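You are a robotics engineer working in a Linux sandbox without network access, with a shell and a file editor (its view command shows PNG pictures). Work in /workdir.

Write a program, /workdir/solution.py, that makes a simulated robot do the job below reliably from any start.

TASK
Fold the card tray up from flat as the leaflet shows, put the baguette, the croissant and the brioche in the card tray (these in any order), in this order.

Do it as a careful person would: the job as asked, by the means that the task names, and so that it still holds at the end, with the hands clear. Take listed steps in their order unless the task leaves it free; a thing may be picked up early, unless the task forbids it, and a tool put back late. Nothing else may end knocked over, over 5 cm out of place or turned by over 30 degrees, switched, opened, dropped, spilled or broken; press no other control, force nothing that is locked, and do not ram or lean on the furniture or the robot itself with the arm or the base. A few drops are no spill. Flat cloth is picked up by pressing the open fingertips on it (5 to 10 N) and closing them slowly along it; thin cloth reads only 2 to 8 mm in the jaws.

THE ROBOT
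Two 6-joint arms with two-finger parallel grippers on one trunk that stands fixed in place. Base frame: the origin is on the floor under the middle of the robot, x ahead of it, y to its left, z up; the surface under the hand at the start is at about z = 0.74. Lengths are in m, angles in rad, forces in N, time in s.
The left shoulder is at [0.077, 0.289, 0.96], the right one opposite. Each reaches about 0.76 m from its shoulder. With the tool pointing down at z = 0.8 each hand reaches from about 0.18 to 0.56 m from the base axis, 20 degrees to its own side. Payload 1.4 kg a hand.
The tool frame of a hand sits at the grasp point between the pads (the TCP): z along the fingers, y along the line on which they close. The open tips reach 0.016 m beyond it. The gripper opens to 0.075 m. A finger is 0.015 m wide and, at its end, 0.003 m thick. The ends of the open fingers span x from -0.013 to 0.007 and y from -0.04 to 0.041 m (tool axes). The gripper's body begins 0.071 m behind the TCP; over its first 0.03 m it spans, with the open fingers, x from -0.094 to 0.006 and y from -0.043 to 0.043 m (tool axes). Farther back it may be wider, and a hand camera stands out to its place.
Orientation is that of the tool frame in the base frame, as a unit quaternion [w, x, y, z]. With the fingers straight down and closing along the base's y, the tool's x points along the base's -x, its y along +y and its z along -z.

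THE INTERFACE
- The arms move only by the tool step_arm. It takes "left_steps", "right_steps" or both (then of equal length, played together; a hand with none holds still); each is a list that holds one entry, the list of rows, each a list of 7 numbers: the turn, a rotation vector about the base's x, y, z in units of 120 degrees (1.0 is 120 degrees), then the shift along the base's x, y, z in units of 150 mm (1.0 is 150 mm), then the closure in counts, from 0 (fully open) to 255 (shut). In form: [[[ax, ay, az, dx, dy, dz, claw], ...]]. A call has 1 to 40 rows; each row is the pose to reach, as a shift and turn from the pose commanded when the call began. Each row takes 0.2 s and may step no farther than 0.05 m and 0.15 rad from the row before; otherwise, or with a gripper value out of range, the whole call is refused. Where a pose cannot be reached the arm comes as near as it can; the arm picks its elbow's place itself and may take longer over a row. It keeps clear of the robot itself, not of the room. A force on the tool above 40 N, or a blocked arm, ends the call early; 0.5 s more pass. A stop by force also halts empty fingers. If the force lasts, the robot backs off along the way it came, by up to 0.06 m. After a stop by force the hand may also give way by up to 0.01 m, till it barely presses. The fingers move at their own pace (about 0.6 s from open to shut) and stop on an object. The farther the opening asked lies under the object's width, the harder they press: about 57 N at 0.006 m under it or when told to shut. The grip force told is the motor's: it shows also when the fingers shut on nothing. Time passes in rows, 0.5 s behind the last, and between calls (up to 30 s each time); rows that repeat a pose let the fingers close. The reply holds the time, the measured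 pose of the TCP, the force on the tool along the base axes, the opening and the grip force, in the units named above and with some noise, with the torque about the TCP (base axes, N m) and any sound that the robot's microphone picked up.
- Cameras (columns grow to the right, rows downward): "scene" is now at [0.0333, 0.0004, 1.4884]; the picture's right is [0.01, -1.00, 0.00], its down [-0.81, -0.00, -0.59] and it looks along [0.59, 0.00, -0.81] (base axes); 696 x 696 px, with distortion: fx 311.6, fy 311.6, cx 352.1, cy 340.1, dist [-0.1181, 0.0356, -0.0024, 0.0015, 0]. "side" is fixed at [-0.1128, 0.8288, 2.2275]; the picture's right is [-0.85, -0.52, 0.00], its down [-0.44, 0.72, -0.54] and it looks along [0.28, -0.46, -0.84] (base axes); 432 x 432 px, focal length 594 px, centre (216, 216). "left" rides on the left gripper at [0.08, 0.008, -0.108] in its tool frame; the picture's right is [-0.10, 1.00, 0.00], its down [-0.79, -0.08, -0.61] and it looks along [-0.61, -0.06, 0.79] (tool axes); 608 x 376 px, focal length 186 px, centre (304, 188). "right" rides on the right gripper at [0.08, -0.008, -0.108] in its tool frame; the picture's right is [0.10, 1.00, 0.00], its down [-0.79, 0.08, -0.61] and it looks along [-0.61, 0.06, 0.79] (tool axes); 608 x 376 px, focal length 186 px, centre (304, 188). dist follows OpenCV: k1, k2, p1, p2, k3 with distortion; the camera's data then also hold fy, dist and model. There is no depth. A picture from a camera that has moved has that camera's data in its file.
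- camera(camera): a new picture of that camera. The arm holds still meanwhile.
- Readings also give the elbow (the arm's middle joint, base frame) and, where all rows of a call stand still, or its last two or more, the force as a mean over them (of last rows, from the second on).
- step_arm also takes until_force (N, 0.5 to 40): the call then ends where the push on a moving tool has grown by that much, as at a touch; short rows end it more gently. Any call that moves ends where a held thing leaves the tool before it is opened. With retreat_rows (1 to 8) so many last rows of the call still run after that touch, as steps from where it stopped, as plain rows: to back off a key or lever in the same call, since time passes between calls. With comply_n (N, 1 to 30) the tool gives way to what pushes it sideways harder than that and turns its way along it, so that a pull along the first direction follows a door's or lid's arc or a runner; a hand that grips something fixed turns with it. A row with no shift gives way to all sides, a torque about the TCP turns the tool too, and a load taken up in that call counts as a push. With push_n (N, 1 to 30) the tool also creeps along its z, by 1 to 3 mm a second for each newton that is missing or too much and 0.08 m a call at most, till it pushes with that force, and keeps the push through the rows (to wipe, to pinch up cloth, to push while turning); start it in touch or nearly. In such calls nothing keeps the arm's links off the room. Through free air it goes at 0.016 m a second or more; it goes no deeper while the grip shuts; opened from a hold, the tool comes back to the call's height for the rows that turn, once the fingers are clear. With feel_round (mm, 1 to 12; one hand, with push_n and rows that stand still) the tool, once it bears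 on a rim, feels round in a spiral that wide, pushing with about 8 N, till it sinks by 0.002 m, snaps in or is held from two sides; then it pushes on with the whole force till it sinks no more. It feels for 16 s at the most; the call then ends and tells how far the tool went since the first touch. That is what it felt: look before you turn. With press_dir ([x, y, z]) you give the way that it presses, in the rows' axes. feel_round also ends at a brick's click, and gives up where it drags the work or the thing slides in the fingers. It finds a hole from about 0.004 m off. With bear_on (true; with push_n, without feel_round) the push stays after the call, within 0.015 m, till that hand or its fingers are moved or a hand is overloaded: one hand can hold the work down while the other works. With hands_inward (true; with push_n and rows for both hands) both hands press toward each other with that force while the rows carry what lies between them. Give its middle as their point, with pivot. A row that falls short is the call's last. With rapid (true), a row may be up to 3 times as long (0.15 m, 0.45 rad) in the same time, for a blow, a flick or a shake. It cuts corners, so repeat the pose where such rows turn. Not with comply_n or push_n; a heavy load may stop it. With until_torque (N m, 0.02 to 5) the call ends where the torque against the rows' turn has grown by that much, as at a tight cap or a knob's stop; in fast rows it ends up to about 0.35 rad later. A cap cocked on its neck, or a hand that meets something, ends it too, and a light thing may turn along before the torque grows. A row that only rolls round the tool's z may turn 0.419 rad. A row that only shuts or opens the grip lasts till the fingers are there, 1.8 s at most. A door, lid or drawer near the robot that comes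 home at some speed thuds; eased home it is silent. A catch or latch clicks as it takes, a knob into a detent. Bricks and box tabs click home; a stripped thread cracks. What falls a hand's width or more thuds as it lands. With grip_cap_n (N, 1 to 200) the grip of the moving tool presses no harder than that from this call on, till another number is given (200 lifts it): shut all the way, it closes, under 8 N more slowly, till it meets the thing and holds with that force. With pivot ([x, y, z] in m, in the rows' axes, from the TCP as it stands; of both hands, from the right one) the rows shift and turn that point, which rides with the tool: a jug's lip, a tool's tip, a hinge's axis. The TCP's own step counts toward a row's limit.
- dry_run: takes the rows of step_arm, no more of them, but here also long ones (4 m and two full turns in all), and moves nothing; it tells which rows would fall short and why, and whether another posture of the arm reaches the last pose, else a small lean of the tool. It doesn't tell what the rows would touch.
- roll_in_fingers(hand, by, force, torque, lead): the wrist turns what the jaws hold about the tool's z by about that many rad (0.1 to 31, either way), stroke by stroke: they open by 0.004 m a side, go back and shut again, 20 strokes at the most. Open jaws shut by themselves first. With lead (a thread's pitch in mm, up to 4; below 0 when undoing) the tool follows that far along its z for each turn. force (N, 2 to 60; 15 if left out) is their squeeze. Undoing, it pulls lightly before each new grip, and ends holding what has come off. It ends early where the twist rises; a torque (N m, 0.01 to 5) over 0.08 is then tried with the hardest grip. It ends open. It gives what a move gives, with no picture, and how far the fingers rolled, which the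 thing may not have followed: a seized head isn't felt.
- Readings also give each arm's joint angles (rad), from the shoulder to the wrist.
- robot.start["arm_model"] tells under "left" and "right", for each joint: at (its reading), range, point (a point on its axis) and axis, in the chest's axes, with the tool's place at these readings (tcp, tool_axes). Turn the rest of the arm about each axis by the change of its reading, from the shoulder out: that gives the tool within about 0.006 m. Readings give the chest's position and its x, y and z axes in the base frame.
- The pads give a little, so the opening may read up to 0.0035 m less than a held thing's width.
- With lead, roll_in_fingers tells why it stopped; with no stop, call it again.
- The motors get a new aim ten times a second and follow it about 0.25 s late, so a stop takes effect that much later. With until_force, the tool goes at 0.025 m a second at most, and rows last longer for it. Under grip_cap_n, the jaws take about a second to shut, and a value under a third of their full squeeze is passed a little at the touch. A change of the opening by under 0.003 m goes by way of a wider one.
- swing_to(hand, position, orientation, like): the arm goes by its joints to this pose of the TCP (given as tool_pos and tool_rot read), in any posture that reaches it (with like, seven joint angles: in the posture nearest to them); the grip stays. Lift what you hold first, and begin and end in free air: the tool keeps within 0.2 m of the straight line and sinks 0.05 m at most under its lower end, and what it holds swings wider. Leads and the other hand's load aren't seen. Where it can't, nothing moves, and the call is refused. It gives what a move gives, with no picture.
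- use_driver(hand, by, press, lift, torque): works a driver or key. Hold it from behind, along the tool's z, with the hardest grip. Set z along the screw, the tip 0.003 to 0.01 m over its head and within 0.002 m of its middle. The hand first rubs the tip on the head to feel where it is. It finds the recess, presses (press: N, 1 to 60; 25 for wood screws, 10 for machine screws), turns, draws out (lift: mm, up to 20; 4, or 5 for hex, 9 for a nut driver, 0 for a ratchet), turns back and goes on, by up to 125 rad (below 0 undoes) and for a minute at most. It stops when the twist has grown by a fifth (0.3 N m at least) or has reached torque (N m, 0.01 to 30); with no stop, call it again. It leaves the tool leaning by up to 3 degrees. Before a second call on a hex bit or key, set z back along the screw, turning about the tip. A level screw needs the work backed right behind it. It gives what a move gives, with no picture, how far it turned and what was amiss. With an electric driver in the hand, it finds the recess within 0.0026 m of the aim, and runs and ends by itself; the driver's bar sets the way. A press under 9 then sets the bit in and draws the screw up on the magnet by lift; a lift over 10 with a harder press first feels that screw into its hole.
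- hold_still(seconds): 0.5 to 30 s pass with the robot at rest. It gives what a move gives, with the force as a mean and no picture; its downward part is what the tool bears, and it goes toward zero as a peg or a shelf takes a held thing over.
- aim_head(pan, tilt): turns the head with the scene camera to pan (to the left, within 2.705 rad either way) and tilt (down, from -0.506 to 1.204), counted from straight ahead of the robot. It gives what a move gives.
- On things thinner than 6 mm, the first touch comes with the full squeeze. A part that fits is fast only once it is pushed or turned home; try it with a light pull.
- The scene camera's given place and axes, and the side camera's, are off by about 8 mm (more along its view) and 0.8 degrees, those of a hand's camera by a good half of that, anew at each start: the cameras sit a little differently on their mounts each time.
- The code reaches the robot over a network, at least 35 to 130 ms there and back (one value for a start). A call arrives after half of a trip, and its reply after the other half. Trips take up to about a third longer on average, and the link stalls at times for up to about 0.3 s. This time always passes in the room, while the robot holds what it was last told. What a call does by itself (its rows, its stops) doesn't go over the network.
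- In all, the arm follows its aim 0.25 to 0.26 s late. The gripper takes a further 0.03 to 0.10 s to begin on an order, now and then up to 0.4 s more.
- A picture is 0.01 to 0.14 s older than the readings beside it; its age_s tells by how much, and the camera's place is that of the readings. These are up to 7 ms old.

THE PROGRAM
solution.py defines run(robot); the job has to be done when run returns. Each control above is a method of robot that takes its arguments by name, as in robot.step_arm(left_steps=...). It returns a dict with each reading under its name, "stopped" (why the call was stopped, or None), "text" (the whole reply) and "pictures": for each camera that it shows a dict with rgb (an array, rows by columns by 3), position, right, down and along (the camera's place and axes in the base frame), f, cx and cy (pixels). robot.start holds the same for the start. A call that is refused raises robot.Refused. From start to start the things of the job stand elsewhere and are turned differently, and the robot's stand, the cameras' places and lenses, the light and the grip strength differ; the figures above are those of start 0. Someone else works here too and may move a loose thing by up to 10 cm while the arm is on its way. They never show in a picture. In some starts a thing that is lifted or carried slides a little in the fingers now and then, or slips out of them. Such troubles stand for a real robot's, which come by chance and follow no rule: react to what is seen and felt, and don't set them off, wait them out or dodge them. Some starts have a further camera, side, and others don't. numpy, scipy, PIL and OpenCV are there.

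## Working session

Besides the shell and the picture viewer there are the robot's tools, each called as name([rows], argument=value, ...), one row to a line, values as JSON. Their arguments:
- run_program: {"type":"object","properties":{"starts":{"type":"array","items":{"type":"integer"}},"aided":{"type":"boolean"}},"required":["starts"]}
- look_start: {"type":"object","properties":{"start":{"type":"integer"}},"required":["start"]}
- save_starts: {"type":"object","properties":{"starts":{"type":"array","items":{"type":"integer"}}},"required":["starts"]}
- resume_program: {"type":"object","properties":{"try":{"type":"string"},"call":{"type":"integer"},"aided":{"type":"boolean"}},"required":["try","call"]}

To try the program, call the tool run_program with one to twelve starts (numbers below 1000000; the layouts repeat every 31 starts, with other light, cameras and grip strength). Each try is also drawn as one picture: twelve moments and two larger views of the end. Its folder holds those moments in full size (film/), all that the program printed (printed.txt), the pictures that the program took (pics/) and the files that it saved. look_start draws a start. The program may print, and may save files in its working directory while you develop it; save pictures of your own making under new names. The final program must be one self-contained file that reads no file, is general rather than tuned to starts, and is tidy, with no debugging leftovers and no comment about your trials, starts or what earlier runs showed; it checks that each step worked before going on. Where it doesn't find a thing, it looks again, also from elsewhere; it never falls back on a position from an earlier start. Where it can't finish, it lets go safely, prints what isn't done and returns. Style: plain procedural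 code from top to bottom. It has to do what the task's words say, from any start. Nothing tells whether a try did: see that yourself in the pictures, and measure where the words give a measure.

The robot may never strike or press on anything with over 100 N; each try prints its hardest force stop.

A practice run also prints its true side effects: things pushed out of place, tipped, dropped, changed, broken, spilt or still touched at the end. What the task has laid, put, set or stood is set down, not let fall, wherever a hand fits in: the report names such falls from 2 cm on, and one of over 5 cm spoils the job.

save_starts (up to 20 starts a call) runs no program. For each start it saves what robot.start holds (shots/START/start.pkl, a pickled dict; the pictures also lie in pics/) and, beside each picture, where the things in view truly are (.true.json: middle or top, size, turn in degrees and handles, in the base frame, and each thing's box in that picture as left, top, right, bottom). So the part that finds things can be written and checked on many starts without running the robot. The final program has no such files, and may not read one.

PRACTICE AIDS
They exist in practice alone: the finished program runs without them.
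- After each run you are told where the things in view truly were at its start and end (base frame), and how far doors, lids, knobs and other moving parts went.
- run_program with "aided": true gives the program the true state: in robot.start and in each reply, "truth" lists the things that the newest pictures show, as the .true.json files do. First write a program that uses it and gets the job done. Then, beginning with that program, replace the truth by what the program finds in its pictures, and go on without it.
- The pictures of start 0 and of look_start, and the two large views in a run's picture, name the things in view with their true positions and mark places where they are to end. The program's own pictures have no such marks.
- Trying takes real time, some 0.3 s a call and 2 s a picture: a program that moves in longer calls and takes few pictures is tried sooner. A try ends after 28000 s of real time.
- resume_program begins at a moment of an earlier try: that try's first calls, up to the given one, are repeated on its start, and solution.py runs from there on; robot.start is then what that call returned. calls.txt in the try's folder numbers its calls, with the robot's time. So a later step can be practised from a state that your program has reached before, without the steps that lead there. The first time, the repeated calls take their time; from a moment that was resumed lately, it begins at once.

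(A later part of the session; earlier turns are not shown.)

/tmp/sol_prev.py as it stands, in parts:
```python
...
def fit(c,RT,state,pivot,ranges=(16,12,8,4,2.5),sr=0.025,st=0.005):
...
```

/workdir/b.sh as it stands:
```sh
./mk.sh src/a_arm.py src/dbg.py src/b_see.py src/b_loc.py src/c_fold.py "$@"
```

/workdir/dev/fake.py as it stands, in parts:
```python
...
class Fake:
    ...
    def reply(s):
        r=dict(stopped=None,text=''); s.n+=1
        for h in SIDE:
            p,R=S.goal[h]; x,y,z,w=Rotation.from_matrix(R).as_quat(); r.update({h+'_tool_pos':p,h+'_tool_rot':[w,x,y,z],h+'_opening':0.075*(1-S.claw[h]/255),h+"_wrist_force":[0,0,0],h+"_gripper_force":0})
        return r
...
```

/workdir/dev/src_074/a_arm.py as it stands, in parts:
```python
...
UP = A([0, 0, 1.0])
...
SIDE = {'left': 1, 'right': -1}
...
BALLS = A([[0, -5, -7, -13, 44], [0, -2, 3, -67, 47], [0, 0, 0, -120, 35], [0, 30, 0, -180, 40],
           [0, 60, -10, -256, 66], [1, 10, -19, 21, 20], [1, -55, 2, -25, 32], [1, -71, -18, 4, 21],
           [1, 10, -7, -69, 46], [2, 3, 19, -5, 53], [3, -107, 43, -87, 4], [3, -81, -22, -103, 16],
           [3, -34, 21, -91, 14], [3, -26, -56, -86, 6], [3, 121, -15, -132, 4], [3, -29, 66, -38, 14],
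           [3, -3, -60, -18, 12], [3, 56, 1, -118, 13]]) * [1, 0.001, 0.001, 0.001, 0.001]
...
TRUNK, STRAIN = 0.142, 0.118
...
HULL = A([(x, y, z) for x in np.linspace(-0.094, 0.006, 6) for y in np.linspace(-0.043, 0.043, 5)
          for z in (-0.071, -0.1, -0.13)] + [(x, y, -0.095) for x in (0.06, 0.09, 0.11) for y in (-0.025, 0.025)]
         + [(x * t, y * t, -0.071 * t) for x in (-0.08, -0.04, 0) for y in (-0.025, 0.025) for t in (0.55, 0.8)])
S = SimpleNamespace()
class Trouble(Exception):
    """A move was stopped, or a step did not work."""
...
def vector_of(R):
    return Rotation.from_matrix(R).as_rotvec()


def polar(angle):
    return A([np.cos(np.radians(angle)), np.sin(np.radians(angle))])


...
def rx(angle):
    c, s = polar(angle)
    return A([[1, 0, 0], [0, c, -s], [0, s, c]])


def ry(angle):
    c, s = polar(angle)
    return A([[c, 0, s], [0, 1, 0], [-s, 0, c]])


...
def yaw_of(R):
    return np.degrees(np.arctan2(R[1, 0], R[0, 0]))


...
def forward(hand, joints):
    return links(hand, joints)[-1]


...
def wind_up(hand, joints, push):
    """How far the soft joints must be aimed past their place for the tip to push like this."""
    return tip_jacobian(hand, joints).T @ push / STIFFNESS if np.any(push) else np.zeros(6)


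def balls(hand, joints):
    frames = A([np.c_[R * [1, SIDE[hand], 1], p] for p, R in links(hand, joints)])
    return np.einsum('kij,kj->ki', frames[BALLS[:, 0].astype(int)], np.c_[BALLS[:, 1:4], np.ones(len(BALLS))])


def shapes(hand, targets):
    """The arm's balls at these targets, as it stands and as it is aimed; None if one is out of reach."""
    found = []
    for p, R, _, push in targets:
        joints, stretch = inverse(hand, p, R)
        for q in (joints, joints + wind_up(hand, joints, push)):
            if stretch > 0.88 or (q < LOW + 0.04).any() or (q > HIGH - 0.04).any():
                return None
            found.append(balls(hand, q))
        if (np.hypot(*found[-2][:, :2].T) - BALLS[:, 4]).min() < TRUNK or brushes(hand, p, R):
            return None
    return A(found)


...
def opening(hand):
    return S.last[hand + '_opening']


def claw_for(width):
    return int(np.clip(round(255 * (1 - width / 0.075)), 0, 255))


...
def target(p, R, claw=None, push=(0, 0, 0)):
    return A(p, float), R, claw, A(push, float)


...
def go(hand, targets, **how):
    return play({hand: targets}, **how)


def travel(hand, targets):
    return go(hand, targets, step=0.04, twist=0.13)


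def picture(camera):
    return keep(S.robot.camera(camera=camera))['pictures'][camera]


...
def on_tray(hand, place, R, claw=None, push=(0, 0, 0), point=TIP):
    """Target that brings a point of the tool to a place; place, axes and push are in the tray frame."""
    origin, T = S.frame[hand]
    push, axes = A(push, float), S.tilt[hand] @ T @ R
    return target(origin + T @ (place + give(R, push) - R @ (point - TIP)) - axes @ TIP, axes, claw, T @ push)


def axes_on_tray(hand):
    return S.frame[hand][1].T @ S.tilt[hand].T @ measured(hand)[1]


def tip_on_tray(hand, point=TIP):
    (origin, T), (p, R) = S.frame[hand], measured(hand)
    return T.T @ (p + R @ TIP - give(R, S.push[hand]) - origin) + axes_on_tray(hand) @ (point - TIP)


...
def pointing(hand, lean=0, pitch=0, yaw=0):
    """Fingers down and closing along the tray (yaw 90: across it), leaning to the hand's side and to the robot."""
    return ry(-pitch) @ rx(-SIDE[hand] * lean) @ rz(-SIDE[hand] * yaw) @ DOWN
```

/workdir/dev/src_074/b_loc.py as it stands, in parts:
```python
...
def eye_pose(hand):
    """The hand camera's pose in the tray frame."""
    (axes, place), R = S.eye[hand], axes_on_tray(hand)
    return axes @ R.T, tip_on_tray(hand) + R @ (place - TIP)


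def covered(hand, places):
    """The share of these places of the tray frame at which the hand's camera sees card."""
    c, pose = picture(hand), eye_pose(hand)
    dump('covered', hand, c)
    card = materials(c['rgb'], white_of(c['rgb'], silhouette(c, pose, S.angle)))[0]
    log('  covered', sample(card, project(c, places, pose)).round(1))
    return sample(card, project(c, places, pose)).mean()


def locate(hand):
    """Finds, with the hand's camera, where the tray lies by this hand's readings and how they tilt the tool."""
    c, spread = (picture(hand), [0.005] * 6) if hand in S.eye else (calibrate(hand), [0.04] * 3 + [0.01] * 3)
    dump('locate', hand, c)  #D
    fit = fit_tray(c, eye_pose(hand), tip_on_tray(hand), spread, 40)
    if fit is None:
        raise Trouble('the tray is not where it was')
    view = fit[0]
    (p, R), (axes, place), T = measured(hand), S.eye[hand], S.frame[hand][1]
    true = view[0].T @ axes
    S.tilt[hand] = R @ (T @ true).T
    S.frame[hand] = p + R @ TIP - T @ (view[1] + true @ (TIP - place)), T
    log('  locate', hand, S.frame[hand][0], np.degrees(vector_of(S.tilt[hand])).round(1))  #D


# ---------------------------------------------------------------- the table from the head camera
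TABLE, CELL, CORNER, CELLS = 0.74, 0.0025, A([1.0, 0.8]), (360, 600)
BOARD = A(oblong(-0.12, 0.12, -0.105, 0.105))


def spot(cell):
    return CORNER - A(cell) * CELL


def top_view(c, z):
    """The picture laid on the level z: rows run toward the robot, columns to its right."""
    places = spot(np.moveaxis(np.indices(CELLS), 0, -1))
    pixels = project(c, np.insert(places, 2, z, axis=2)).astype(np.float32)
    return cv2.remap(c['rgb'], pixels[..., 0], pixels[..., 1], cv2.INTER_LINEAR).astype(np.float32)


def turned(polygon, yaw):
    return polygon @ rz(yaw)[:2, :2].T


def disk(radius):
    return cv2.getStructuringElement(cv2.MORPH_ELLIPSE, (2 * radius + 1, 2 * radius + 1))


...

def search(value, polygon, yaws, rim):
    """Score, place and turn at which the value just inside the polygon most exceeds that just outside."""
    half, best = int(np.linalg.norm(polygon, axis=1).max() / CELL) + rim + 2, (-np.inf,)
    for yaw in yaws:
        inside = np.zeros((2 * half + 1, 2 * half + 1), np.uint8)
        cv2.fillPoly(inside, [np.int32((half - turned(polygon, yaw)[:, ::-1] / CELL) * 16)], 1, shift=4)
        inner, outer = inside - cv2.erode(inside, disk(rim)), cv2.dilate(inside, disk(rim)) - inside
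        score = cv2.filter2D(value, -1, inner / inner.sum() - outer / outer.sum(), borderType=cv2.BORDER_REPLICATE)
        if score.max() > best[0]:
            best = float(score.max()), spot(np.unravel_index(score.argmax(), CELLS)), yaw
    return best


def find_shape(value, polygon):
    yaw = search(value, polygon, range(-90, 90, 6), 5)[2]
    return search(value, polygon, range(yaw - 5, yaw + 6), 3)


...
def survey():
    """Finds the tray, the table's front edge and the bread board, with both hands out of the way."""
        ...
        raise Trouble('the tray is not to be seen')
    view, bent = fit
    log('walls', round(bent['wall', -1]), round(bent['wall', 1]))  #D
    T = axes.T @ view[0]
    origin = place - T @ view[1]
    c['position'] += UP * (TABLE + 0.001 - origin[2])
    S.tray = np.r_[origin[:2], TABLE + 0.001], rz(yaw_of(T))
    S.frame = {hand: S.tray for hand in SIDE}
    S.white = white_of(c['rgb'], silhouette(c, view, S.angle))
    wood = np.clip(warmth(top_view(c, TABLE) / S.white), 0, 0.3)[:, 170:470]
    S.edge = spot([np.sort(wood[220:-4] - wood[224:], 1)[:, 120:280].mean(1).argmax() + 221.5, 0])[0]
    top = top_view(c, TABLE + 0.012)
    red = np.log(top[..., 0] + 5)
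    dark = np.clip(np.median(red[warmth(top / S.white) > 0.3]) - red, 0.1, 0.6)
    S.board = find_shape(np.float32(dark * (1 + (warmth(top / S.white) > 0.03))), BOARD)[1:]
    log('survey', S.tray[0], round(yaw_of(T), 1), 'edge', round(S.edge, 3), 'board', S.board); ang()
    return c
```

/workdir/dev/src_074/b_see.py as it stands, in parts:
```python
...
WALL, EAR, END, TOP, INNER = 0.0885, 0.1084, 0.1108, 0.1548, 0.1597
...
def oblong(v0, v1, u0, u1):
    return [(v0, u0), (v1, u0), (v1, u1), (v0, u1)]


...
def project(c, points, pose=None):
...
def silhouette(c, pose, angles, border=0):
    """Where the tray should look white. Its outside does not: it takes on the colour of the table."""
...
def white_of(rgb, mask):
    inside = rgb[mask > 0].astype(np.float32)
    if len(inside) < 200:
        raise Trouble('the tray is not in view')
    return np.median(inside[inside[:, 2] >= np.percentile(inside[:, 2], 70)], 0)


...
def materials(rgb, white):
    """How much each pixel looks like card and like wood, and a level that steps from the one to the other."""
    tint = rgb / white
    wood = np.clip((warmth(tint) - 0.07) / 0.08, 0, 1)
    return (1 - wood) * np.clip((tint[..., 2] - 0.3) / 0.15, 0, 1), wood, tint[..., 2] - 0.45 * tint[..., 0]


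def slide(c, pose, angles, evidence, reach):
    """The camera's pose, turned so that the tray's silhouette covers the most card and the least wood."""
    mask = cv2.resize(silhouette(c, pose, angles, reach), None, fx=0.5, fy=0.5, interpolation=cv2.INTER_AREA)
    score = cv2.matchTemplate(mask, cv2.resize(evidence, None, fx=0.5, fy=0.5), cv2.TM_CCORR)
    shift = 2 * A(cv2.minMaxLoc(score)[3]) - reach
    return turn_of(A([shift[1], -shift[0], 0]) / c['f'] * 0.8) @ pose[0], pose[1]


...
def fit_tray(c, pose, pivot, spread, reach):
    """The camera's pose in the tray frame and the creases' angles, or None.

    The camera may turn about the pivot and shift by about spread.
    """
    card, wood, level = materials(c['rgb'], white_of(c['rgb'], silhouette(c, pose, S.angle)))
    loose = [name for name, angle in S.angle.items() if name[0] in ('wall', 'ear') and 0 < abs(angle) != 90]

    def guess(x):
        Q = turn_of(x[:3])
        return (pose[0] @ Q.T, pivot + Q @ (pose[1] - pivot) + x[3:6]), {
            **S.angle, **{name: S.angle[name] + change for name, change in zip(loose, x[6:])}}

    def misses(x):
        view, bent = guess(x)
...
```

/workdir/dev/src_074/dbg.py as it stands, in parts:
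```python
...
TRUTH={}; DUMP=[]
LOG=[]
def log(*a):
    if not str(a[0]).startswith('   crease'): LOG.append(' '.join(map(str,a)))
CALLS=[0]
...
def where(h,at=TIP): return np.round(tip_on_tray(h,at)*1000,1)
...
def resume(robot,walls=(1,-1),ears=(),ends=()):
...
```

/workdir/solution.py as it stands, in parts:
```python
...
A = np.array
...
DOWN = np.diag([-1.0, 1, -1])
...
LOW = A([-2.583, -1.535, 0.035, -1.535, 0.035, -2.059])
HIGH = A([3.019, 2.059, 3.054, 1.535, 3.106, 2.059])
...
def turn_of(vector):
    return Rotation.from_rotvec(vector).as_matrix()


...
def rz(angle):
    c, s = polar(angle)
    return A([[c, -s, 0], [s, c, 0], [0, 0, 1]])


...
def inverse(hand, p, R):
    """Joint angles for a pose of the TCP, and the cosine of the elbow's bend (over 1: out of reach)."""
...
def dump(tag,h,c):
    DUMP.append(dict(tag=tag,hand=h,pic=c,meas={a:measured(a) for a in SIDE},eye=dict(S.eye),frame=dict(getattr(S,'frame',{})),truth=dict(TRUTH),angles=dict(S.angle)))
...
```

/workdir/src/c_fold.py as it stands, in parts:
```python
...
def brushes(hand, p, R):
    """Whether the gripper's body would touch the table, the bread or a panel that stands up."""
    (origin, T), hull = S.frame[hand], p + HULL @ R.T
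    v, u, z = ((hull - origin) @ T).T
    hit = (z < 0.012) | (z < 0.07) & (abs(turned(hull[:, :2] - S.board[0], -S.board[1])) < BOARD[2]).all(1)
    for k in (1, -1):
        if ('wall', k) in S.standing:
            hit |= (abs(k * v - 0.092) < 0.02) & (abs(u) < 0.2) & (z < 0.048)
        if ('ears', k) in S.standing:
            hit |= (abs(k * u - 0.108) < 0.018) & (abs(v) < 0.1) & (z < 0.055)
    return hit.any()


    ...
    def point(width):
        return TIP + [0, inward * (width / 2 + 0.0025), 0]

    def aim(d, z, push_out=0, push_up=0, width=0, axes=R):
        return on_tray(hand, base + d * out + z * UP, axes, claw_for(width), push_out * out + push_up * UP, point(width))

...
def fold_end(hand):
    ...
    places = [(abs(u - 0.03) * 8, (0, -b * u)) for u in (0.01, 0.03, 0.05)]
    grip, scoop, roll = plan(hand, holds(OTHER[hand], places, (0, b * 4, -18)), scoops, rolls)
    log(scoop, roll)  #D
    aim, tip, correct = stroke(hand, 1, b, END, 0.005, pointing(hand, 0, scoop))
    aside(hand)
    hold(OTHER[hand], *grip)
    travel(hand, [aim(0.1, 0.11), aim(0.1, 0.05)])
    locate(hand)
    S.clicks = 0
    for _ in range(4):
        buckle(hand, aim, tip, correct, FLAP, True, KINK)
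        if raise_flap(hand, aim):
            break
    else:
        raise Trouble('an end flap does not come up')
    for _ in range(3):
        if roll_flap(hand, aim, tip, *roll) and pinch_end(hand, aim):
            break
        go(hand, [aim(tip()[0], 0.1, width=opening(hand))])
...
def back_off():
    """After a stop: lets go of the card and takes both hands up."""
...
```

View /workdir/v/bv.png

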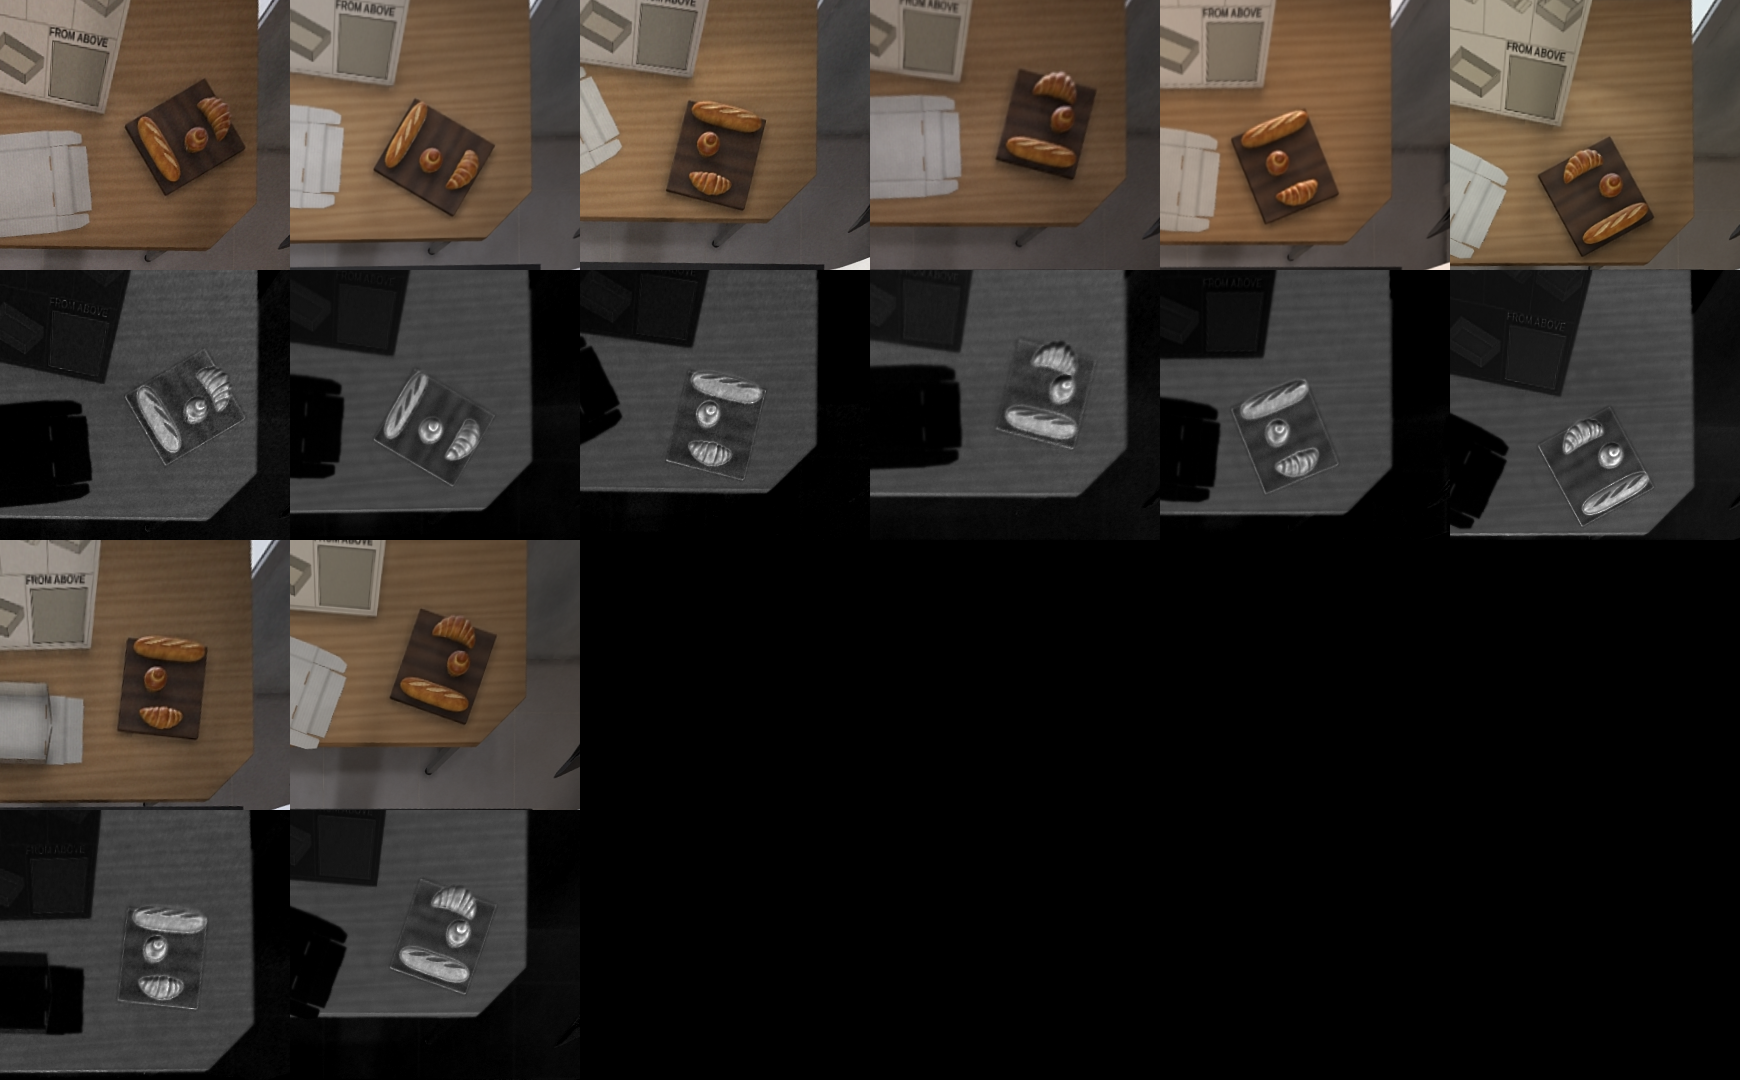

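```bash
cd /workdir; cat > dev/reach.py <<'E'
import sys,pickle,json,glob,numpy as np,cv2
sys.path.insert(0,'/workdir')
from solution import *
L={}
for s in range(31):
    T={}
    for f in glob.glob(f'shots/{s}/pics/*.true.json'):
        for t in json.load(open(f))['things']: T[t['name']]=t
    L[s]=T
    b=T.get('wooden bread board'); out=[]
    for n in ('baguette','croissant','brioche'):
        if n not in T: out.append(n[:3]+' ?'); continue
        t=T[n]; best=None
        for tilt in range(0,75,5):
            head=np.degrees(np.arctan2(t['centre'][1]+0.3,t['centre'][0]-0.06))
            for k in ((0,180) if n!='brioche' else range(0,360,30)):
                R0=rz(t['yaw']+90+k)@DOWN
                R=turn_of(np.radians(tilt)*(rz(head)@[0,-1,0]))@R0
                q,st=inverse('right',A([*t['centre'][:2],0.772]),R)
                q2,st2=inverse('right',A([*t['centre'][:2],0.83]),R)
                if max(st,st2)<0.93 and (q>LOW+.04).all() and (q<HIGH-.04).all() and (best is None or (tilt==best[0] and abs(R[2,1])<best[1])): best=(tilt,abs(R[2,1]))
            if best: break
        out.append('%s (%.2f,%.2f) %s'%(n[:3],*t['centre'][:2],best and '%d/%d'%(best[0],np.degrees(np.arcsin(best[1])))))
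    print(s,b and (b['centre'][:2],b['yaw']),*out,'tray',T['card tray']['centre'][:2])
pickle.dump(L,open('dev/layouts.pkl','wb'))
E
python3 dev/reach.py
```

```text
0 ([0.465, -0.233], -10.0) bag (0.38,-0.22) 0/0 cro (0.55,-0.25) 0/0 bri (0.46,-0.26) 0/0 tray [0.397, 0.194]
1 None bag (0.50,-0.28) 0/0 cro (0.59,-0.43) 15/10 bri (0.52,-0.36) 0/0 tray [0.413, 0.098]
2 ([0.463, -0.238], -121.0) bag (0.51,-0.16) 0/0 cro (0.42,-0.31) 0/0 bri (0.44,-0.22) 0/0 tray [0.482, 0.202]
3 None bag (0.43,-0.20) 0/0 cro (0.61,-0.20) 10/9 bri (0.52,-0.23) 0/0 tray [0.419, 0.308]
4 None bag (0.44,-0.10) 0/0 cro (0.54,-0.24) 5/2 bri (0.47,-0.18) 0/0 tray [0.522, 0.214]
5 None bag (0.62,-0.28) 10/9 cro (0.79,-0.23) 60/58 bri (0.71,-0.29) 30/28 tray [0.48, 0.07]
6 None bag (0.40,-0.18) 0/0 cro (0.57,-0.15) 5/4 bri (0.49,-0.20) 0/0 tray [0.498, 0.243]
7 ([0.469, -0.224], 167.0) bag (0.56,-0.24) 0/0 cro (0.38,-0.20) 0/0 bri (0.48,-0.20) 0/0 tray [0.507, 0.244]
8 None bag (0.48,-0.31) 0/0 cro (0.65,-0.35) 20/19 bri (0.55,-0.36) 0/0 tray [0.503, 0.098]
9 None bag (0.53,-0.17) 0/0 cro (0.37,-0.24) 0/0 bri (0.44,-0.18) 0/0 tray [0.427, 0.175]
10 None bag (0.39,-0.20) 0/0 cro (0.53,-0.30) 0/0 bri (0.44,-0.27) 0/0 tray [0.423, 0.191]
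11 ([0.377, -0.237], 28.0) bag (0.30,-0.28) 0/0 cro (0.45,-0.20) 0/0 bri (0.39,-0.26) 0/0 tray [0.407, 0.211]
12 ([0.469, -0.194], 21.0) bag (0.39,-0.23) 0/0 cro (0.55,-0.16) 0/0 bri (0.48,-0.22) 0/0 tray [0.428, 0.195]
13 ([0.42, -0.228], 3.0) bag (0.33,-0.23) 0/0 cro (0.51,-0.22) 0/0 bri (0.42,-0.26) 0/0 tray [0.461, 0.179]
14 ([0.433, -0.244], -107.0) bag (0.46,-0.16) 0/0 cro (0.41,-0.33) 0/0 bri (0.41,-0.23) 0/0 tray [0.397, 0.146]
15 ([0.556, -0.34], 157.0) bag (0.64,-0.37) 15/14 cro (0.48,-0.31) 0/0 bri (0.57,-0.31) 0/0 tray [0.513, 0.246]
16 None bag (0.55,-0.11) 15/9 cro (0.50,-0.28) 0/0 bri (0.50,-0.18) 0/0 tray [0.471, 0.235]
17 ([0.548, -0.268], -163.0) bag (0.63,-0.24) 15/14 cro (0.47,-0.29) 0/0 bri (0.54,-0.24) 0/0 tray [0.447, 0.291]
18 None bag (0.63,-0.19) 15/14 cro (0.46,-0.24) 0/0 bri (0.54,-0.18) 0/0 tray [0.434, 0.227]
19 None bag (0.54,-0.41) 5/3 cro (0.43,-0.27) 0/0 bri (0.51,-0.32) 0/0 tray [0.473, 0.135]
20 ([0.494, -0.301], 173.0) bag (0.58,-0.31) 5/4 cro (0.41,-0.29) 0/0 bri (0.50,-0.27) 0/0 tray [0.389, 0.123]
21 ([0.491, -0.241], 3.0) bag (0.40,-0.25) 0/0 cro (0.58,-0.24) 5/4 bri (0.49,-0.27) 0/0 tray [0.416, 0.199]
22 None bag (0.56,-0.41) 0/0 cro (0.42,-0.30) 0/0 bri (0.51,-0.33) 0/0 tray [0.374, 0.143]
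23 ([0.489, -0.06], 98.0) bag (0.50,-0.15) 0/0 cro (0.48,0.03) 15/7 bri (0.52,-0.06) 0/0 tray [0.502, 0.284]
24 ([0.55, -0.273], -19.0) bag (0.47,-0.24) 0/0 cro (0.63,-0.30) 15/14 bri (0.54,-0.30) 0/0 tray [0.517, 0.196]
25 ([0.441, -0.254], 31.0) bag (0.36,-0.30) 0/0 cro (0.52,-0.21) 0/0 bri (0.45,-0.28) 0/0 tray [0.36, 0.242]
26 ([0.451, -0.347], -89.0) bag (0.45,-0.26) 0/0 cro (0.45,-0.43) 0/0 bri (0.42,-0.34) 0/0 tray [0.43, 0.119]
27 None bag (0.57,0.08) 35/29 cro (0.50,-0.08) 5/3 bri (0.51,0.01) 5/4 tray [0.529, 0.374]
28 None bag (0.43,-0.25) 0/0 cro (0.61,-0.23) 10/9 bri (0.52,-0.27) 0/0 tray [0.447, 0.168]
29 None bag (0.63,-0.10) 20/17 cro (0.51,-0.23) 0/0 bri (0.55,-0.14) 0/0 tray [0.523, 0.311]
30 None bag (0.52,-0.23) 0/0 cro (0.39,-0.35) 0/0 bri (0.43,-0.27) 0/0 tray [0.422, 0.143]
```

```bash
cd /workdir; cp -r src dev/src_078; python3 - <<'E'
import re
p='src/b_see.py'; s=open(p).read()
s=s.replace('''def slide(c,''','''def crust(rgb, white):
    """How much each pixel looks like bread, which is redder than the wood."""
    redness = np.log((rgb[..., 0] / white[0] + 0.04) / (rgb[..., 2] / white[2] + 0.04))
    return np.float32(np.clip((redness - np.median(redness[redness > 0.25]) - 0.1) / 0.15, 0, 1))


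def slide(c,''')
s=s.replace('''    card, wood, level = materials(c['rgb'], white_of(c['rgb'], silhouette(c, pose, S.angle)))
    loose''','''    c['white'] = white_of(c['rgb'], silhouette(c, pose, S.angle))
    card, wood, level = materials(c['rgb'], c['white'])
    if S.loading:
        bread = cv2.morphologyEx(np.uint8(crust(c['rgb'], c['white']) > 0.6), cv2.MORPH_OPEN, disk(1))
        wood *= 1 - cv2.dilate(bread, disk(3 if 'dist' in c else 9))
    loose''')
s=s.replace('''    view = fit[0]
    (p, R), (axes''','''    view, S.white[hand] = fit[0], c['white']
    (p, R), (axes''')
s=s.replace('''    log('  locate', hand, S.frame[hand][0], np.degrees(vector_of(S.tilt[hand])).round(1))  #D
''','''    log('  locate', hand, S.frame[hand][0], np.degrees(vector_of(S.tilt[hand])).round(1))  #D
    return c
''')
i=s.index('def covered'); j=s.index('def locate'); s=s[:i]+s[j:]
open(p,'w').write(s)
p='src/b_loc.py'; s=open(p).read()
s=s.replace('''def top_view(c, z):''','''def top_view(c, z, pose=None):''').replace("np.insert(places, 2, z, axis=2)).astype","np.insert(places, 2, z, axis=2), pose).astype")
s=s.replace('''    S.white = white_of(c['rgb'], silhouette(c, view, S.angle))
''','').replace('S.white','c[\'white\']')
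open(p,'w').write(s)
p='src/c_fold.py'; s=open(p).read()
s=s.replace("    S.clicks = 0\n    S.offset = {hand: np.zeros(3) for hand in SIDE}\n","    S.clicks, S.loading, S.white = 0, False, {}\n")
s=s.replace('''    (origin, T), hull = S.frame[hand], p + HULL @ R.T
''','''    (origin, T), hull = S.frame[hand], p + HULL @ R.T
''')
open(p,'w').write(s)
p='src/a_arm.py'; s=open(p).read()
s=s.replace('''def shapes(hand, targets):
    """The arm's balls at these targets, as it stands and as it is aimed; None if one is out of reach."""
    found = []
    for p, R, _, push in targets:
        joints, stretch = inverse(hand, p, R)
        for q in (joints, joints + wind_up(hand, joints, push)):
            if stretch > 0.88 or (q < LOW + 0.04).any() or (q > HIGH - 0.04).any():
                return None
            found.append(balls(hand, q))
        if (np.hypot(*found[-2][:, :2].T) - BALLS[:, 4]).min() < TRUNK or brushes(hand, p, R):
            return None
    return A(found)
''','''def shapes(hand, targets, farthest=0.88):
    """The arm's balls at these targets, as it stands and as it is aimed; None if one is out of reach."""
    found = []
    for p, R, _, push in targets:
        joints, stretch = inverse(hand, p, R)
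        for q in (joints, joints + wind_up(hand, joints, push)):
            if stretch > farthest or (q < LOW + 0.04).any() or (q > HIGH - 0.04).any():
                return None
            found.append(balls(hand, q))
        if (np.hypot(*found[-2][:, :2].T) - BALLS[:, 4]).min() < TRUNK or not S.loading and brushes(hand, p, R):
            return None
    return A(found)
''')
open(p,'w').write(s)
E
cat > src/d_bread.py <<'E'


# ---------------------------------------------------------------- the bread

# Length, width and height of each bread, from the longest down, and its place (v, u) in the tray.
BREADS = {'baguette': (0.18, 0.044, 0.037), 'croissant': (0.111, 0.049, 0.037), 'brioche': (0.055, 0.055, 0.046)}
BERTHS = {'baguette': (0.043, 0), 'croissant': (-0.036, 0.035), 'brioche': (-0.036, -0.063)}
CARRY = 0.088


def loaf(name, yaw):
    """Points on a bread's crust, from its middle."""
    (c, s), (cross, up) = polar(np.arange(0, 181, 12)), polar(np.arange(0, 360, 20))
    girth = abs(s) ** (0.55 if name == 'baguette' else 1)
    points = np.stack(np.broadcast_arrays(c[:, None], np.outer(girth, cross), np.outer(girth, up)), -1)
    return (points.reshape(-1, 3) * BREADS[name] / 2) @ rz(yaw).T


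def hull_of(points):
    return cv2.convexHull(np.float32(points[:, :2]))[:, 0]


def to_tray(place):
    return (place - S.tray[0]) @ S.tray[1]


def support(place):
    """The height of what a thing at this place of the tray frame lies on."""
    board = turned((S.tray[0] + S.tray[1] @ place)[:2] - S.board[0], -S.board[1])
    return 0.011 if (abs(board) < BOARD[2]).all() else 0


def find_breads(c):
    """Middle and turn, in the tray frame, of each bread that the head camera shows."""
    level, eye, found = TABLE + 0.03, A(c['position']), {}
    value = cv2.morphologyEx(crust(top_view(c, level), c['white']), cv2.MORPH_CLOSE, disk(2))
    value[spot([np.arange(CELLS[0]), 0][:1] * 2).T[:, 0] < S.edge - 0.03] = 0
    for name in BREADS:
        shape = hull_of(loaf(name, 0))
        score, place, yaw = find_shape(value, shape)
        log('  bread', name, round(score, 2), place, yaw, TRUTH.get(name, {}).get('centre'), TRUTH.get(name, {}).get('yaw'))  #D
        if score > 0.25:
            cv2.fillPoly(value, [np.int32((CORNER - place - turned(shape * [1.1, 1.25], yaw))[:, ::-1] / CELL)], 0)
            height = support(to_tray(np.r_[place, level])) + BREADS[name][2] / 2
            place = eye + (np.r_[place, level] - eye) * (eye[2] - S.tray[0][2] - height) / (eye[2] - level)
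            found[name] = to_tray(place), yaw - yaw_of(S.tray[1])
    return found


def see_bread(hand, c, name, middle, yaw):
    """Middle and turn of a bread that the hand's camera should show about here."""
    (origin, T), (axes, eye) = S.tray, eye_pose(hand)
    points, guess = middle + loaf(name, yaw), origin + T @ middle
    shadow = eye + (points - eye) * ((eye[2] - middle[2]) / (eye[2] - points[:, 2]))[:, None]
    top = top_view(c, guess[2], (axes @ T.T, origin + T @ eye))
    value = cv2.morphologyEx(crust(top, S.white[hand]), cv2.MORPH_CLOSE, disk(2))
    turns = [0] if name == 'brioche' else range(-24, 25, 2)
    score, place, turn = search(value, hull_of((shadow - middle) @ T.T), turns, 3, (guess[:2], 0.035))
    S.seen = top, value, turned(hull_of((shadow - middle) @ T.T), turn) + place  #D
    cv2.imwrite('see_%d.png' % CALLS[0], np.hstack([cv2.polylines(top[..., ::-1].copy(), [np.int32((CORNER - S.seen[2])[:, ::-1] / CELL)], True, (0, 255, 0)), np.dstack([value * 255] * 3)]))  #D
    log('  see', name, round(score, 2), (place - guess[:2]) * 1000, turn, place, TRUTH.get(name, {}).get('centre'), TRUTH.get(name, {}).get('yaw'))  #D
    if score < 0.35:
        raise Trouble('the %s is not where it was' % name)
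    return to_tray(np.r_[place, guess[2]]), yaw + turn


def in_tray(name, middle, yaw):
    return (abs(middle + 0.85 * loaf(name, yaw))[:, :2] < [WALL, EAR]).all()


def elbow_room(name, breads, yaw):
    """How far the open fingers round a bread stay from the other breads and from the tray's walls."""
    fingers = breads[name][0][:2] + turned(A(oblong(-0.01, 0.01, -0.04, 0.04)), yaw)
    others = [hull_of(middle + loaf(other, turn)) for other, (middle, turn) in breads.items() if other != name]
    return min(min([-cv2.pointPolygonTest(other, finger.tolist(), True) for other in others]
                   + [abs(cv2.pointPolygonTest(np.float32(oblong(-WALL, WALL, -EAR, EAR)), finger.tolist(), True))])
               for finger in fingers)


def berth_for(name, breads):
    """The middle of a bread once it is in the tray: its own place, or the nearest one that is free."""
    others = [hull_of(middle + loaf(other, turn)) for other, (middle, turn) in breads.items()
              if other != name and in_tray(other, middle, turn)]
    shape, slack = hull_of(loaf(name, 90)), EAR - 0.017 - BREADS[name][0] / 2

    def cost(place):
        room = min([0.012] + [-cv2.pointPolygonTest(other, point.tolist(), True) for other in others for point in place + shape])
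        return np.linalg.norm(place - BERTHS[name]) - 30 * room

    places = [A(place) for place in product(np.linspace(-0.045, 0.045, 7), np.linspace(-slack, slack, 9))]
    return np.r_[min([A(BERTHS[name])] + places, key=cost), 0.001 + BREADS[name][2] / 2]


def tips_round(name, middle, R, width):
    """Where the fingertips belong round a bread: past its middle, but clear of what it lies on."""
    depth = (BREADS[name][2] / 2 - 0.002 - width / 2 * abs(R[2, 1])) / -R[2, 2]
    return middle + min(depth, 0.016) * R[:, 2]


def choose_grip(breads, names):
    """Which bread to take next, with which hand, and the tool's axes at the bread and in the tray."""
    options = []
    for name in names:
        yaws = range(0, 360, 20) if name == 'brioche' else (breads[name][1], breads[name][1] + 180)
        for yaw in yaws:
            tight = 200 * max(0.012 - elbow_room(name, breads, yaw), 0)
            for hand, pitch, roll, back, extra in product(SIDE, (0, 12, -12, 24, -24, 36, -36), (0, 7, -7, 14, -14, 20, -20), (90, -90), (0, 10)):
                cost = tight + (hand == 'left') / 4 + (pitch / 30) ** 2 + (roll / 15) ** 2 + extra / 20 + names.index(name)
                options.append((cost, name, hand, yaw, pitch, roll, back, extra))
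    berths = {name: berth_for(name, breads) for name in names}
    for cost, name, hand, yaw, pitch, roll, back, extra in sorted(options):
        lean = ry(pitch) @ rx(roll) @ DOWN
        take, put = rz(yaw) @ lean, ry(-extra) @ rz(back) @ lean
        targets = [on_tray(hand, tips_round(name, middle, R, 0.05) + z * UP, R)
                   for middle, R in ((breads[name][0], take), (berths[name], put)) for z in (-0.005, CARRY)]
        if shapes(hand, targets, 0.92) is not None and all(abs(inverse(hand, *aim[:2])[0][5]) < 1.8 for aim in targets):
            log('grip', name, hand, round(yaw), pitch, roll, back, extra, round(cost, 2), berths[name])  #D
            return name, hand, take, put, berths[name]
    return None


def ferry(hand, place, R, **how):
    """Takes the hand to a place of the tray frame, round the near side of the table and with the wrist turning the free way."""
    start, end = S.goal[hand], on_tray(hand, place, R)
    middle = (start[0] + end[0]) / 2
    middle[0] = min(middle[0], max(S.tray[0][0], 0.36))
    joints = inverse(hand, middle, DOWN)[0]
    joints[5] = (inverse(hand, *start)[0][5] + inverse(hand, *end[:2])[0][5]) / 2
    far = np.linalg.norm(start[0] - end[0]) > 0.12
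    return go(hand, [target(middle, forward(hand, joints)[1])] * far + [end], **how)


def touch_down(hand, place, R):
    """Lowers the fingertips until they, or what they hold, touch; how far above the place that is."""
    go(hand, [on_tray(hand, place - 0.012 * R[:, 2], R)], step=0.012)
    go(hand, [on_tray(hand, place - 0.002 * UP, R, push=-4 * UP)], least=4)
    log('  touch', where(hand), place * 1000, round(opening(hand), 4), S.last[hand + '_wrist_force'])  #D
    return tip_on_tray(hand)[2] - place[2]


def still_held(hand, name, reply):
    if reply['stopped'] or not 0.02 < opening(hand) < 0.068:
        raise Trouble('the %s is not in the fingers' % name)


def pick(hand, name, middle, yaw, R):
    """Looks at a bread from just above, grips it gently and lifts it; where the fingertips were, and their axes."""
    ferry(hand, middle + [0, 0, CARRY - middle[2] + 0.01], R, step=0.04, twist=0.13)
    for _ in range(3):
        go(hand, [on_tray(hand, middle - 0.05 * R[:, 2], R, 0)], least=4)
        c = picture(hand)
        dump('bread', hand, c)  #D
        seen, turn = see_bread(hand, c, name, middle, yaw)
        off, middle, R, yaw = np.linalg.norm(seen - middle), seen, rz(turn - yaw) @ R, turn
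        if off < 0.01:
            break
    go(hand, [on_tray(hand, middle - 0.045 * R[:, 2], R)], least=2)
    above = touch_down(hand, tips_round(name, middle, R, 0.075), R)
    if above > 0.012:
        raise Trouble('the fingers do not get round the %s' % name)
    place = tips_round(name, middle + max(above, -0.006) * UP, R, BREADS[name][1])
    go(hand, [on_tray(hand, place, R)], least=2)
    still_held(hand, name, go(hand, [on_tray(hand, place, R, 255)], least=8, grip_cap_n=12))
    log('  gripped', where(hand), opening(hand), S.last[hand + '_gripper_force'])  #D
    still_held(hand, name, go(hand, [on_tray(hand, A([*place[:2], CARRY]), R)], step=0.015))
    return place, R


def let_go(hand, R):
    place = tip_on_tray(hand)
    go(hand, [on_tray(hand, place, R, push=-UP)], least=2)
    go(hand, [on_tray(hand, place, R, claw_for(opening(hand) + 0.016))], least=5)
    go(hand, [on_tray(hand, place - 0.05 * R[:, 2], R), on_tray(hand, place + 0.11 * UP - 0.02 * R[:, 2], R)], step=0.015)


def put(hand, name, berth, R):
    """Looks at the tray and at how the bread sits in the fingers, and sets it down on the tray's floor."""
    place = tips_round(name, berth, R, BREADS[name][1])
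    offset = berth - place
    still_held(hand, name, ferry(hand, A([*place[:2], CARRY]), R, step=0.025, twist=0.1))
    for _ in range(3):
        middle, yaw = see_bread(hand, locate(hand), name, tip_on_tray(hand) + offset, 90)
        offset, R = rz(90 - yaw) @ (middle - tip_on_tray(hand)), rz(90 - yaw) @ R
        place = berth - offset
        still_held(hand, name, go(hand, [on_tray(hand, A([*place[:2], z]), R) for z in (CARRY, 0.06, 0.03)], step=0.012, least=2))
        if touch_down(hand, place, R) < 0.014:
            return let_go(hand, R)
        still_held(hand, name, go(hand, [on_tray(hand, A([*place[:2], CARRY]), R)], step=0.015))
    raise Trouble('the %s does not go down in the tray' % name)


def move_bread(breads, name, hand, take, give_up, berth):
    if hand not in S.white:
        travel(hand, [on_tray(hand, z * UP, pointing(hand, 15, 10), 0) for z in (0.13, 0.09)])
        locate(hand)
    place, R = pick(hand, name, *breads[name], take)
    try:
        put(hand, name, berth, give_up)
    except Trouble as trouble:
        log('TROUBLE put', trouble)  #D
        if opening(hand) > 0.02:
            go(hand, [on_tray(hand, A([*tip_on_tray(hand)[:2], CARRY]), axes_on_tray(hand))])
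            ferry(hand, A([*place[:2], CARRY]), R, step=0.025, twist=0.1)
            touch_down(hand, place, R)
            let_go(hand, R)


def load():
    """Puts the breads in the tray one by one, looking anew before each; the names of those that are not in it."""
    S.loading, missing = True, list(BREADS)
    for _ in range(12):
        breads = find_breads(survey())
        missing = [name for name in BREADS if name not in breads or not in_tray(name, *breads[name])]
        names = [name for name in missing if name in breads]
        grip = names and choose_grip(breads, names)
        if not grip:
            break
        try:
            move_bread(breads, *grip)
        except Trouble as trouble:
            log('TROUBLE', trouble)  #D
            back_off()
    return missing
E
python3 - <<'E'
p='/workdir/src/b_loc.py'; s=open(p).read()
s=s.replace('''def search(value, polygon, yaws, rim):''','''def search(value, polygon, yaws, rim, near=((0, 0), np.inf)):''')
s=s.replace('''    for yaw in yaws:
        inside''','''    far = np.linalg.norm(GRID - near[0], axis=2) > near[1]
    for yaw in yaws:
        inside''')
s=s.replace('''        if score.max() > best[0]:''','''        score[far] = -1
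        if score.max() > best[0]:''')
s=s.replace('''def spot(cell):
    return CORNER - A(cell) * CELL


''','')
s=s.replace("BOARD = A(","GRID = CORNER - np.moveaxis(np.indices(CELLS), 0, -1) * CELL\nBOARD = A(")
s=s.replace('''    places = spot(np.moveaxis(np.indices(CELLS), 0, -1))
''','').replace("np.insert(places,","np.insert(GRID,")
s=s.replace("spot(np.unravel_index(score.argmax(), CELLS))","GRID.reshape(-1, 2)[score.argmax()]")
s=s.replace("spot([np.sort(wood[220:-4] - wood[224:], 1)[:, 120:280].mean(1).argmax() + 221.5, 0])[0]","CORNER[0] - CELL * (np.sort(wood[220:-4] - wood[224:], 1)[:, 120:280].mean(1).argmax() + 221.5)")
open(p,'w').write(s)
p='/workdir/src/d_bread.py'; s=open(p).read()
s=s.replace("value[spot([np.arange(CELLS[0]), 0][:1] * 2).T[:, 0] < S.edge - 0.03] = 0","value[GRID[..., 0] < S.edge - 0.03] = 0")
open(p,'w').write(s)
E
grep -n "spot(" src/[a-d]_*.py | grep -v b_tmp
echo './mk.sh src/a_arm.py src/dbg.py src/b_see.py src/b_loc.py src/c_fold.py src/d_bread.py "$@"' > b.sh
cat > src/m_b.py <<'E'

def main(robot):
    resume(robot,ears=(1,-1),ends=(1,-1))
    S.angle.update({k:90 for k in S.angle})
    log('missing', load())
E
./b.sh src/m_b.py
cat > dev/bv3.py <<'E'
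import sys,pickle,json,time,numpy as np,cv2
sys.path.insert(0,'/workdir')
import solution
from solution import *
D=pickle.load(open('dev/scenes.pkl','rb'))
for s,d in sorted(D.items()):
    c=dict(d['pic']); T=d['truth']; TRUTH.clear(); TRUTH.update(T); LOG.clear()
    t=T['card tray']; p=project(c,A(t['centre'])).astype(int); c['white']=np.median(c['rgb'][p[1]-5:p[1]+5,p[0]-5:p[0]+5].reshape(-1,3),0)
    S.tray=A([0.39,0.13,0.741]),np.eye(3); S.frame={h:S.tray for h in SIDE}; S.tilt={h:np.eye(3) for h in SIDE}; S.loading=True; S.edge=0.2
    b=T['wooden bread board']; S.board=A(b['centre'][:2]),b['yaw']
    t0=time.time(); B=find_breads(c); t1=time.time()
    for n in B: choose_grip(B,[n])
    print(s,round(t1-t0,1),round(time.time()-t1,1)); print('\n'.join(LOG))
E
python3 dev/bv3.py
```

```text
Traceback (most recent call last):
  File "<stdin>", line 24, in <module>
ValueError: substring not found
Traceback (most recent call last):
  File "/workdir/dev/bv3.py", line 11, in <module>
    t0=time.time(); B=find_breads(c); t1=time.time()
                      ~~~~~~~~~~~^^^
  File "/workdir/solution.py", line 1269, in find_breads
    value = cv2.morphologyEx(crust(top_view(c, level), c['white']), cv2.MORPH_CLOSE, disk(2))
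                             ^^^^^
NameError: name 'crust' is not defined
```

```bash
cd /workdir; cat src/b_see.py src/b_loc.py > src/b_all.py; mv src/b_all.py src/b_see.py; rm src/b_loc.py src/b_tmp.py; echo './mk.sh src/a_arm.py src/dbg.py src/b_see.py src/c_fold.py src/d_bread.py "$@"' > b.sh
cat > dev/ed.py <<'E'
class Ed:
    def __init__(s,p): s.p='/workdir/src/'+p; s.t=open(s.p).read()
    def __enter__(s): return s
    def __exit__(s,e,*a):
        if not e: open(s.p,'w').write(s.t)
    def r(s,a,b,n=1):
        assert s.t.count(a)>=1,('missing',a)
        assert n==0 or s.t.count(a)==n,('count',s.t.count(a),a)
        s.t=s.t.replace(a,b)
    def fn(s,name,new):
        i=s.t.index('def '+name+'('); import re
        m=re.search(r'\n\n\n(?=\S)',s.t[i:]); j=i+m.start()+3 if m else len(s.t)
        s.t=s.t[:i]+(new.strip('\n')+('\n\n\n' if m else '\n') if new else '')+s.t[j:]
E
python3 - <<'E'
import sys; sys.path.insert(0,'/workdir/dev')
from ed import Ed
with Ed('b_see.py') as e:
  e.r('''def slide(c,''','''def crust(rgb, white):
    """How much each pixel looks like bread, which is redder than the wood."""
    redness = np.log((rgb[..., 0] / white[0] + 0.04) / (rgb[..., 2] / white[2] + 0.04))
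    return np.float32(np.clip((redness - np.median(redness[redness > 0.25]) - 0.1) / 0.15, 0, 1))


def slide(c,''')
  e.r('''    card, wood, level = materials(c['rgb'], white_of(c['rgb'], silhouette(c, pose, S.angle)))
    loose''','''    c['white'] = white_of(c['rgb'], silhouette(c, pose, S.angle))
    card, wood, level = materials(c['rgb'], c['white'])
    if S.loading:
        bread = cv2.morphologyEx(np.uint8(crust(c['rgb'], c['white']) > 0.6), cv2.MORPH_OPEN, disk(1))
        wood *= 1 - cv2.dilate(bread, disk(3 if 'dist' in c else 9))
    loose''')
  e.r('''    view = fit[0]
    (p, R), (axes''','''    view, S.white[hand] = fit[0], c['white']
    (p, R), (axes''')
  e.r('''np.degrees(vector_of(S.tilt[hand])).round(1))  #D
''','''np.degrees(vector_of(S.tilt[hand])).round(1))  #D
    return c
''')
  e.fn('covered','')
  e.r('''def top_view(c, z):''','''def top_view(c, z, pose=None):''')
  e.r("np.insert(GRID, 2, z, axis=2)).astype","np.insert(GRID, 2, z, axis=2), pose).astype")
  e.r('''    S.white = white_of(c['rgb'], silhouette(c, view, S.angle))
''','')
  e.r('/ S.white)',"/ c['white'])",0)
with Ed('c_fold.py') as e:
  e.r("    S.clicks = 0\n    S.offset = {hand: np.zeros(3) for hand in SIDE}\n","    S.clicks, S.loading, S.white = 0, False, {}\n")
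with Ed('a_arm.py') as e:
  e.r('def shapes(hand, targets):','def shapes(hand, targets, farthest=0.88):')
  e.r('stretch > 0.88','stretch > farthest')
  e.r('or brushes(hand, p, R):','or not S.loading and brushes(hand, p, R):')
E
./b.sh src/m_b.py; python3 dev/bv3.py
```

```text
1 1.3 0.1
  bread baguette 0.6 [ 0.4775 -0.2675] 28 [0.496, -0.276, 0.77] -59.0
  bread croissant 0.47 [ 0.555 -0.42 ] 9 [0.587, -0.426, 0.771] -59.0
  bread brioche 0.63 [ 0.4975 -0.3625] -84 [0.515, -0.365, 0.78] -59.0
grip baguette right 28 -24 -7 90 0 0.86 [0.043  0.     0.0195]
grip croissant right 9 -24 0 90 0 0.64 [-0.036   0.035   0.0195]
grip brioche right 0 0 0 90 0 0.0 [-0.036 -0.063  0.024]
2 1.4 0.1
  bread baguette 0.76 [ 0.515  -0.1625] -31 [0.509, -0.163, 0.77] -121.0
  bread croissant 0.61 [ 0.42 -0.31] -36 [0.418, -0.313, 0.771] -121.0
  bread brioche 0.72 [ 0.445 -0.225] -6 [0.439, -0.221, 0.78] -121.0
grip baguette right -31 -24 -7 90 0 0.86 [0.043  0.     0.0195]
grip croissant right -36 -24 0 90 0 0.64 [-0.036   0.035   0.0195]
grip brioche right 0 0 0 90 0 0.0 [-0.036 -0.063  0.024]
7 2.2 0.1
  bread baguette 0.51 [ 0.555 -0.235] 72 [0.555, -0.245, 0.77] 167.0
  bread croissant 0.56 [ 0.395  -0.1975] 74 [0.384, -0.204, 0.771] 167.0
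  bread brioche 0.71 [ 0.4875 -0.1925] -81 [0.478, -0.196, 0.78] 167.0
grip baguette right 72 -24 -7 90 0 0.86 [0.043  0.     0.0195]
grip croissant right 74 -24 0 90 0 0.64 [-0.036   0.035   0.0195]
grip brioche right 0 0 0 90 0 0.0 [-0.036 -0.063  0.024]
8 1.3 0.2
  bread baguette 0.62 [ 0.465  -0.2975] 74 [0.477, -0.307, 0.77] -14.0
  bread croissant 0.48 [ 0.6225 -0.3525] 71 [0.647, -0.35, 0.771] -14.0
  bread brioche 0.63 [ 0.545  -0.3525] -6 [0.553, -0.357, 0.78] -14.0
grip baguette right 74 -24 -7 90 0 0.86 [0.043  0.     0.0195]
grip brioche right 60 0 0 90 0 0.0 [-0.036 -0.063  0.024]
9 1.0 0.1
  bread baguette 0.63 [ 0.52 -0.16] -70 [0.533, -0.173, 0.77] -158.0
  bread croissant 0.57 [ 0.3725 -0.22  ] -66 [0.371, -0.238, 0.771] -158.0
  bread brioche 0.65 [ 0.44   -0.1675] -76 [0.442, -0.177, 0.78] -158.0
grip baguette right 110 -24 -7 90 0 0.86 [0.043  0.     0.0195]
grip croissant right -66 -24 0 90 0 0.64 [-0.036   0.035   0.0195]
grip brioche right 0 0 0 90 0 0.0 [-0.036 -0.063  0.024]
11 1.0 0.1
  bread baguette 0.64 [ 0.29  -0.285] -63 [0.299, -0.279, 0.77] 28.0
  bread croissant 0.45 [ 0.435  -0.2025] -71 [0.454, -0.196, 0.771] 28.0
  bread brioche 0.66 [ 0.3825 -0.275 ] -90 [0.389, -0.264, 0.78] 28.0
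grip baguette right -63 -24 -7 90 0 0.86 [0.043  0.     0.0195]
grip croissant right -71 -24 0 90 0 0.64 [-0.036   0.035   0.0195]
grip brioche right 0 0 0 90 0 0.0 [-0.036 -0.063  0.024]
20 1.0 0.1
  bread baguette 0.53 [ 0.5725 -0.2925] 82 [0.581, -0.311, 0.77] 173.0
  bread croissant 0.51 [ 0.4025 -0.275 ] -90 [0.407, -0.291, 0.771] 173.0
  bread brioche 0.7 [ 0.4975 -0.26  ] -90 [0.499, -0.271, 0.78] 173.0
grip baguette right 82 -24 -7 90 0 0.86 [0.043  0.     0.0195]
grip croissant right -90 -24 0 90 0 0.64 [-0.036   0.035   0.0195]
grip brioche right 0 0 0 90 0 0.0 [-0.036 -0.063  0.024]
24 1.0 0.2
  bread baguette 0.52 [ 0.46   -0.2325] 71 [0.467, -0.244, 0.77] -19.0
  bread croissant 0.51 [ 0.625  -0.2825] 89 [0.632, -0.301, 0.771] -19.0
  bread brioche 0.68 [ 0.5375 -0.2925] -6 [0.538, -0.3, 0.78] -19.0
grip baguette right 71 -24 -7 90 0 0.86 [0.043  0.     0.0195]
grip croissant right 269 -36 20 90 10 3.72 [-0.036   0.035   0.0195]
grip brioche right 60 0 0 90 0 0.0 [-0.036 -0.063  0.024]
```

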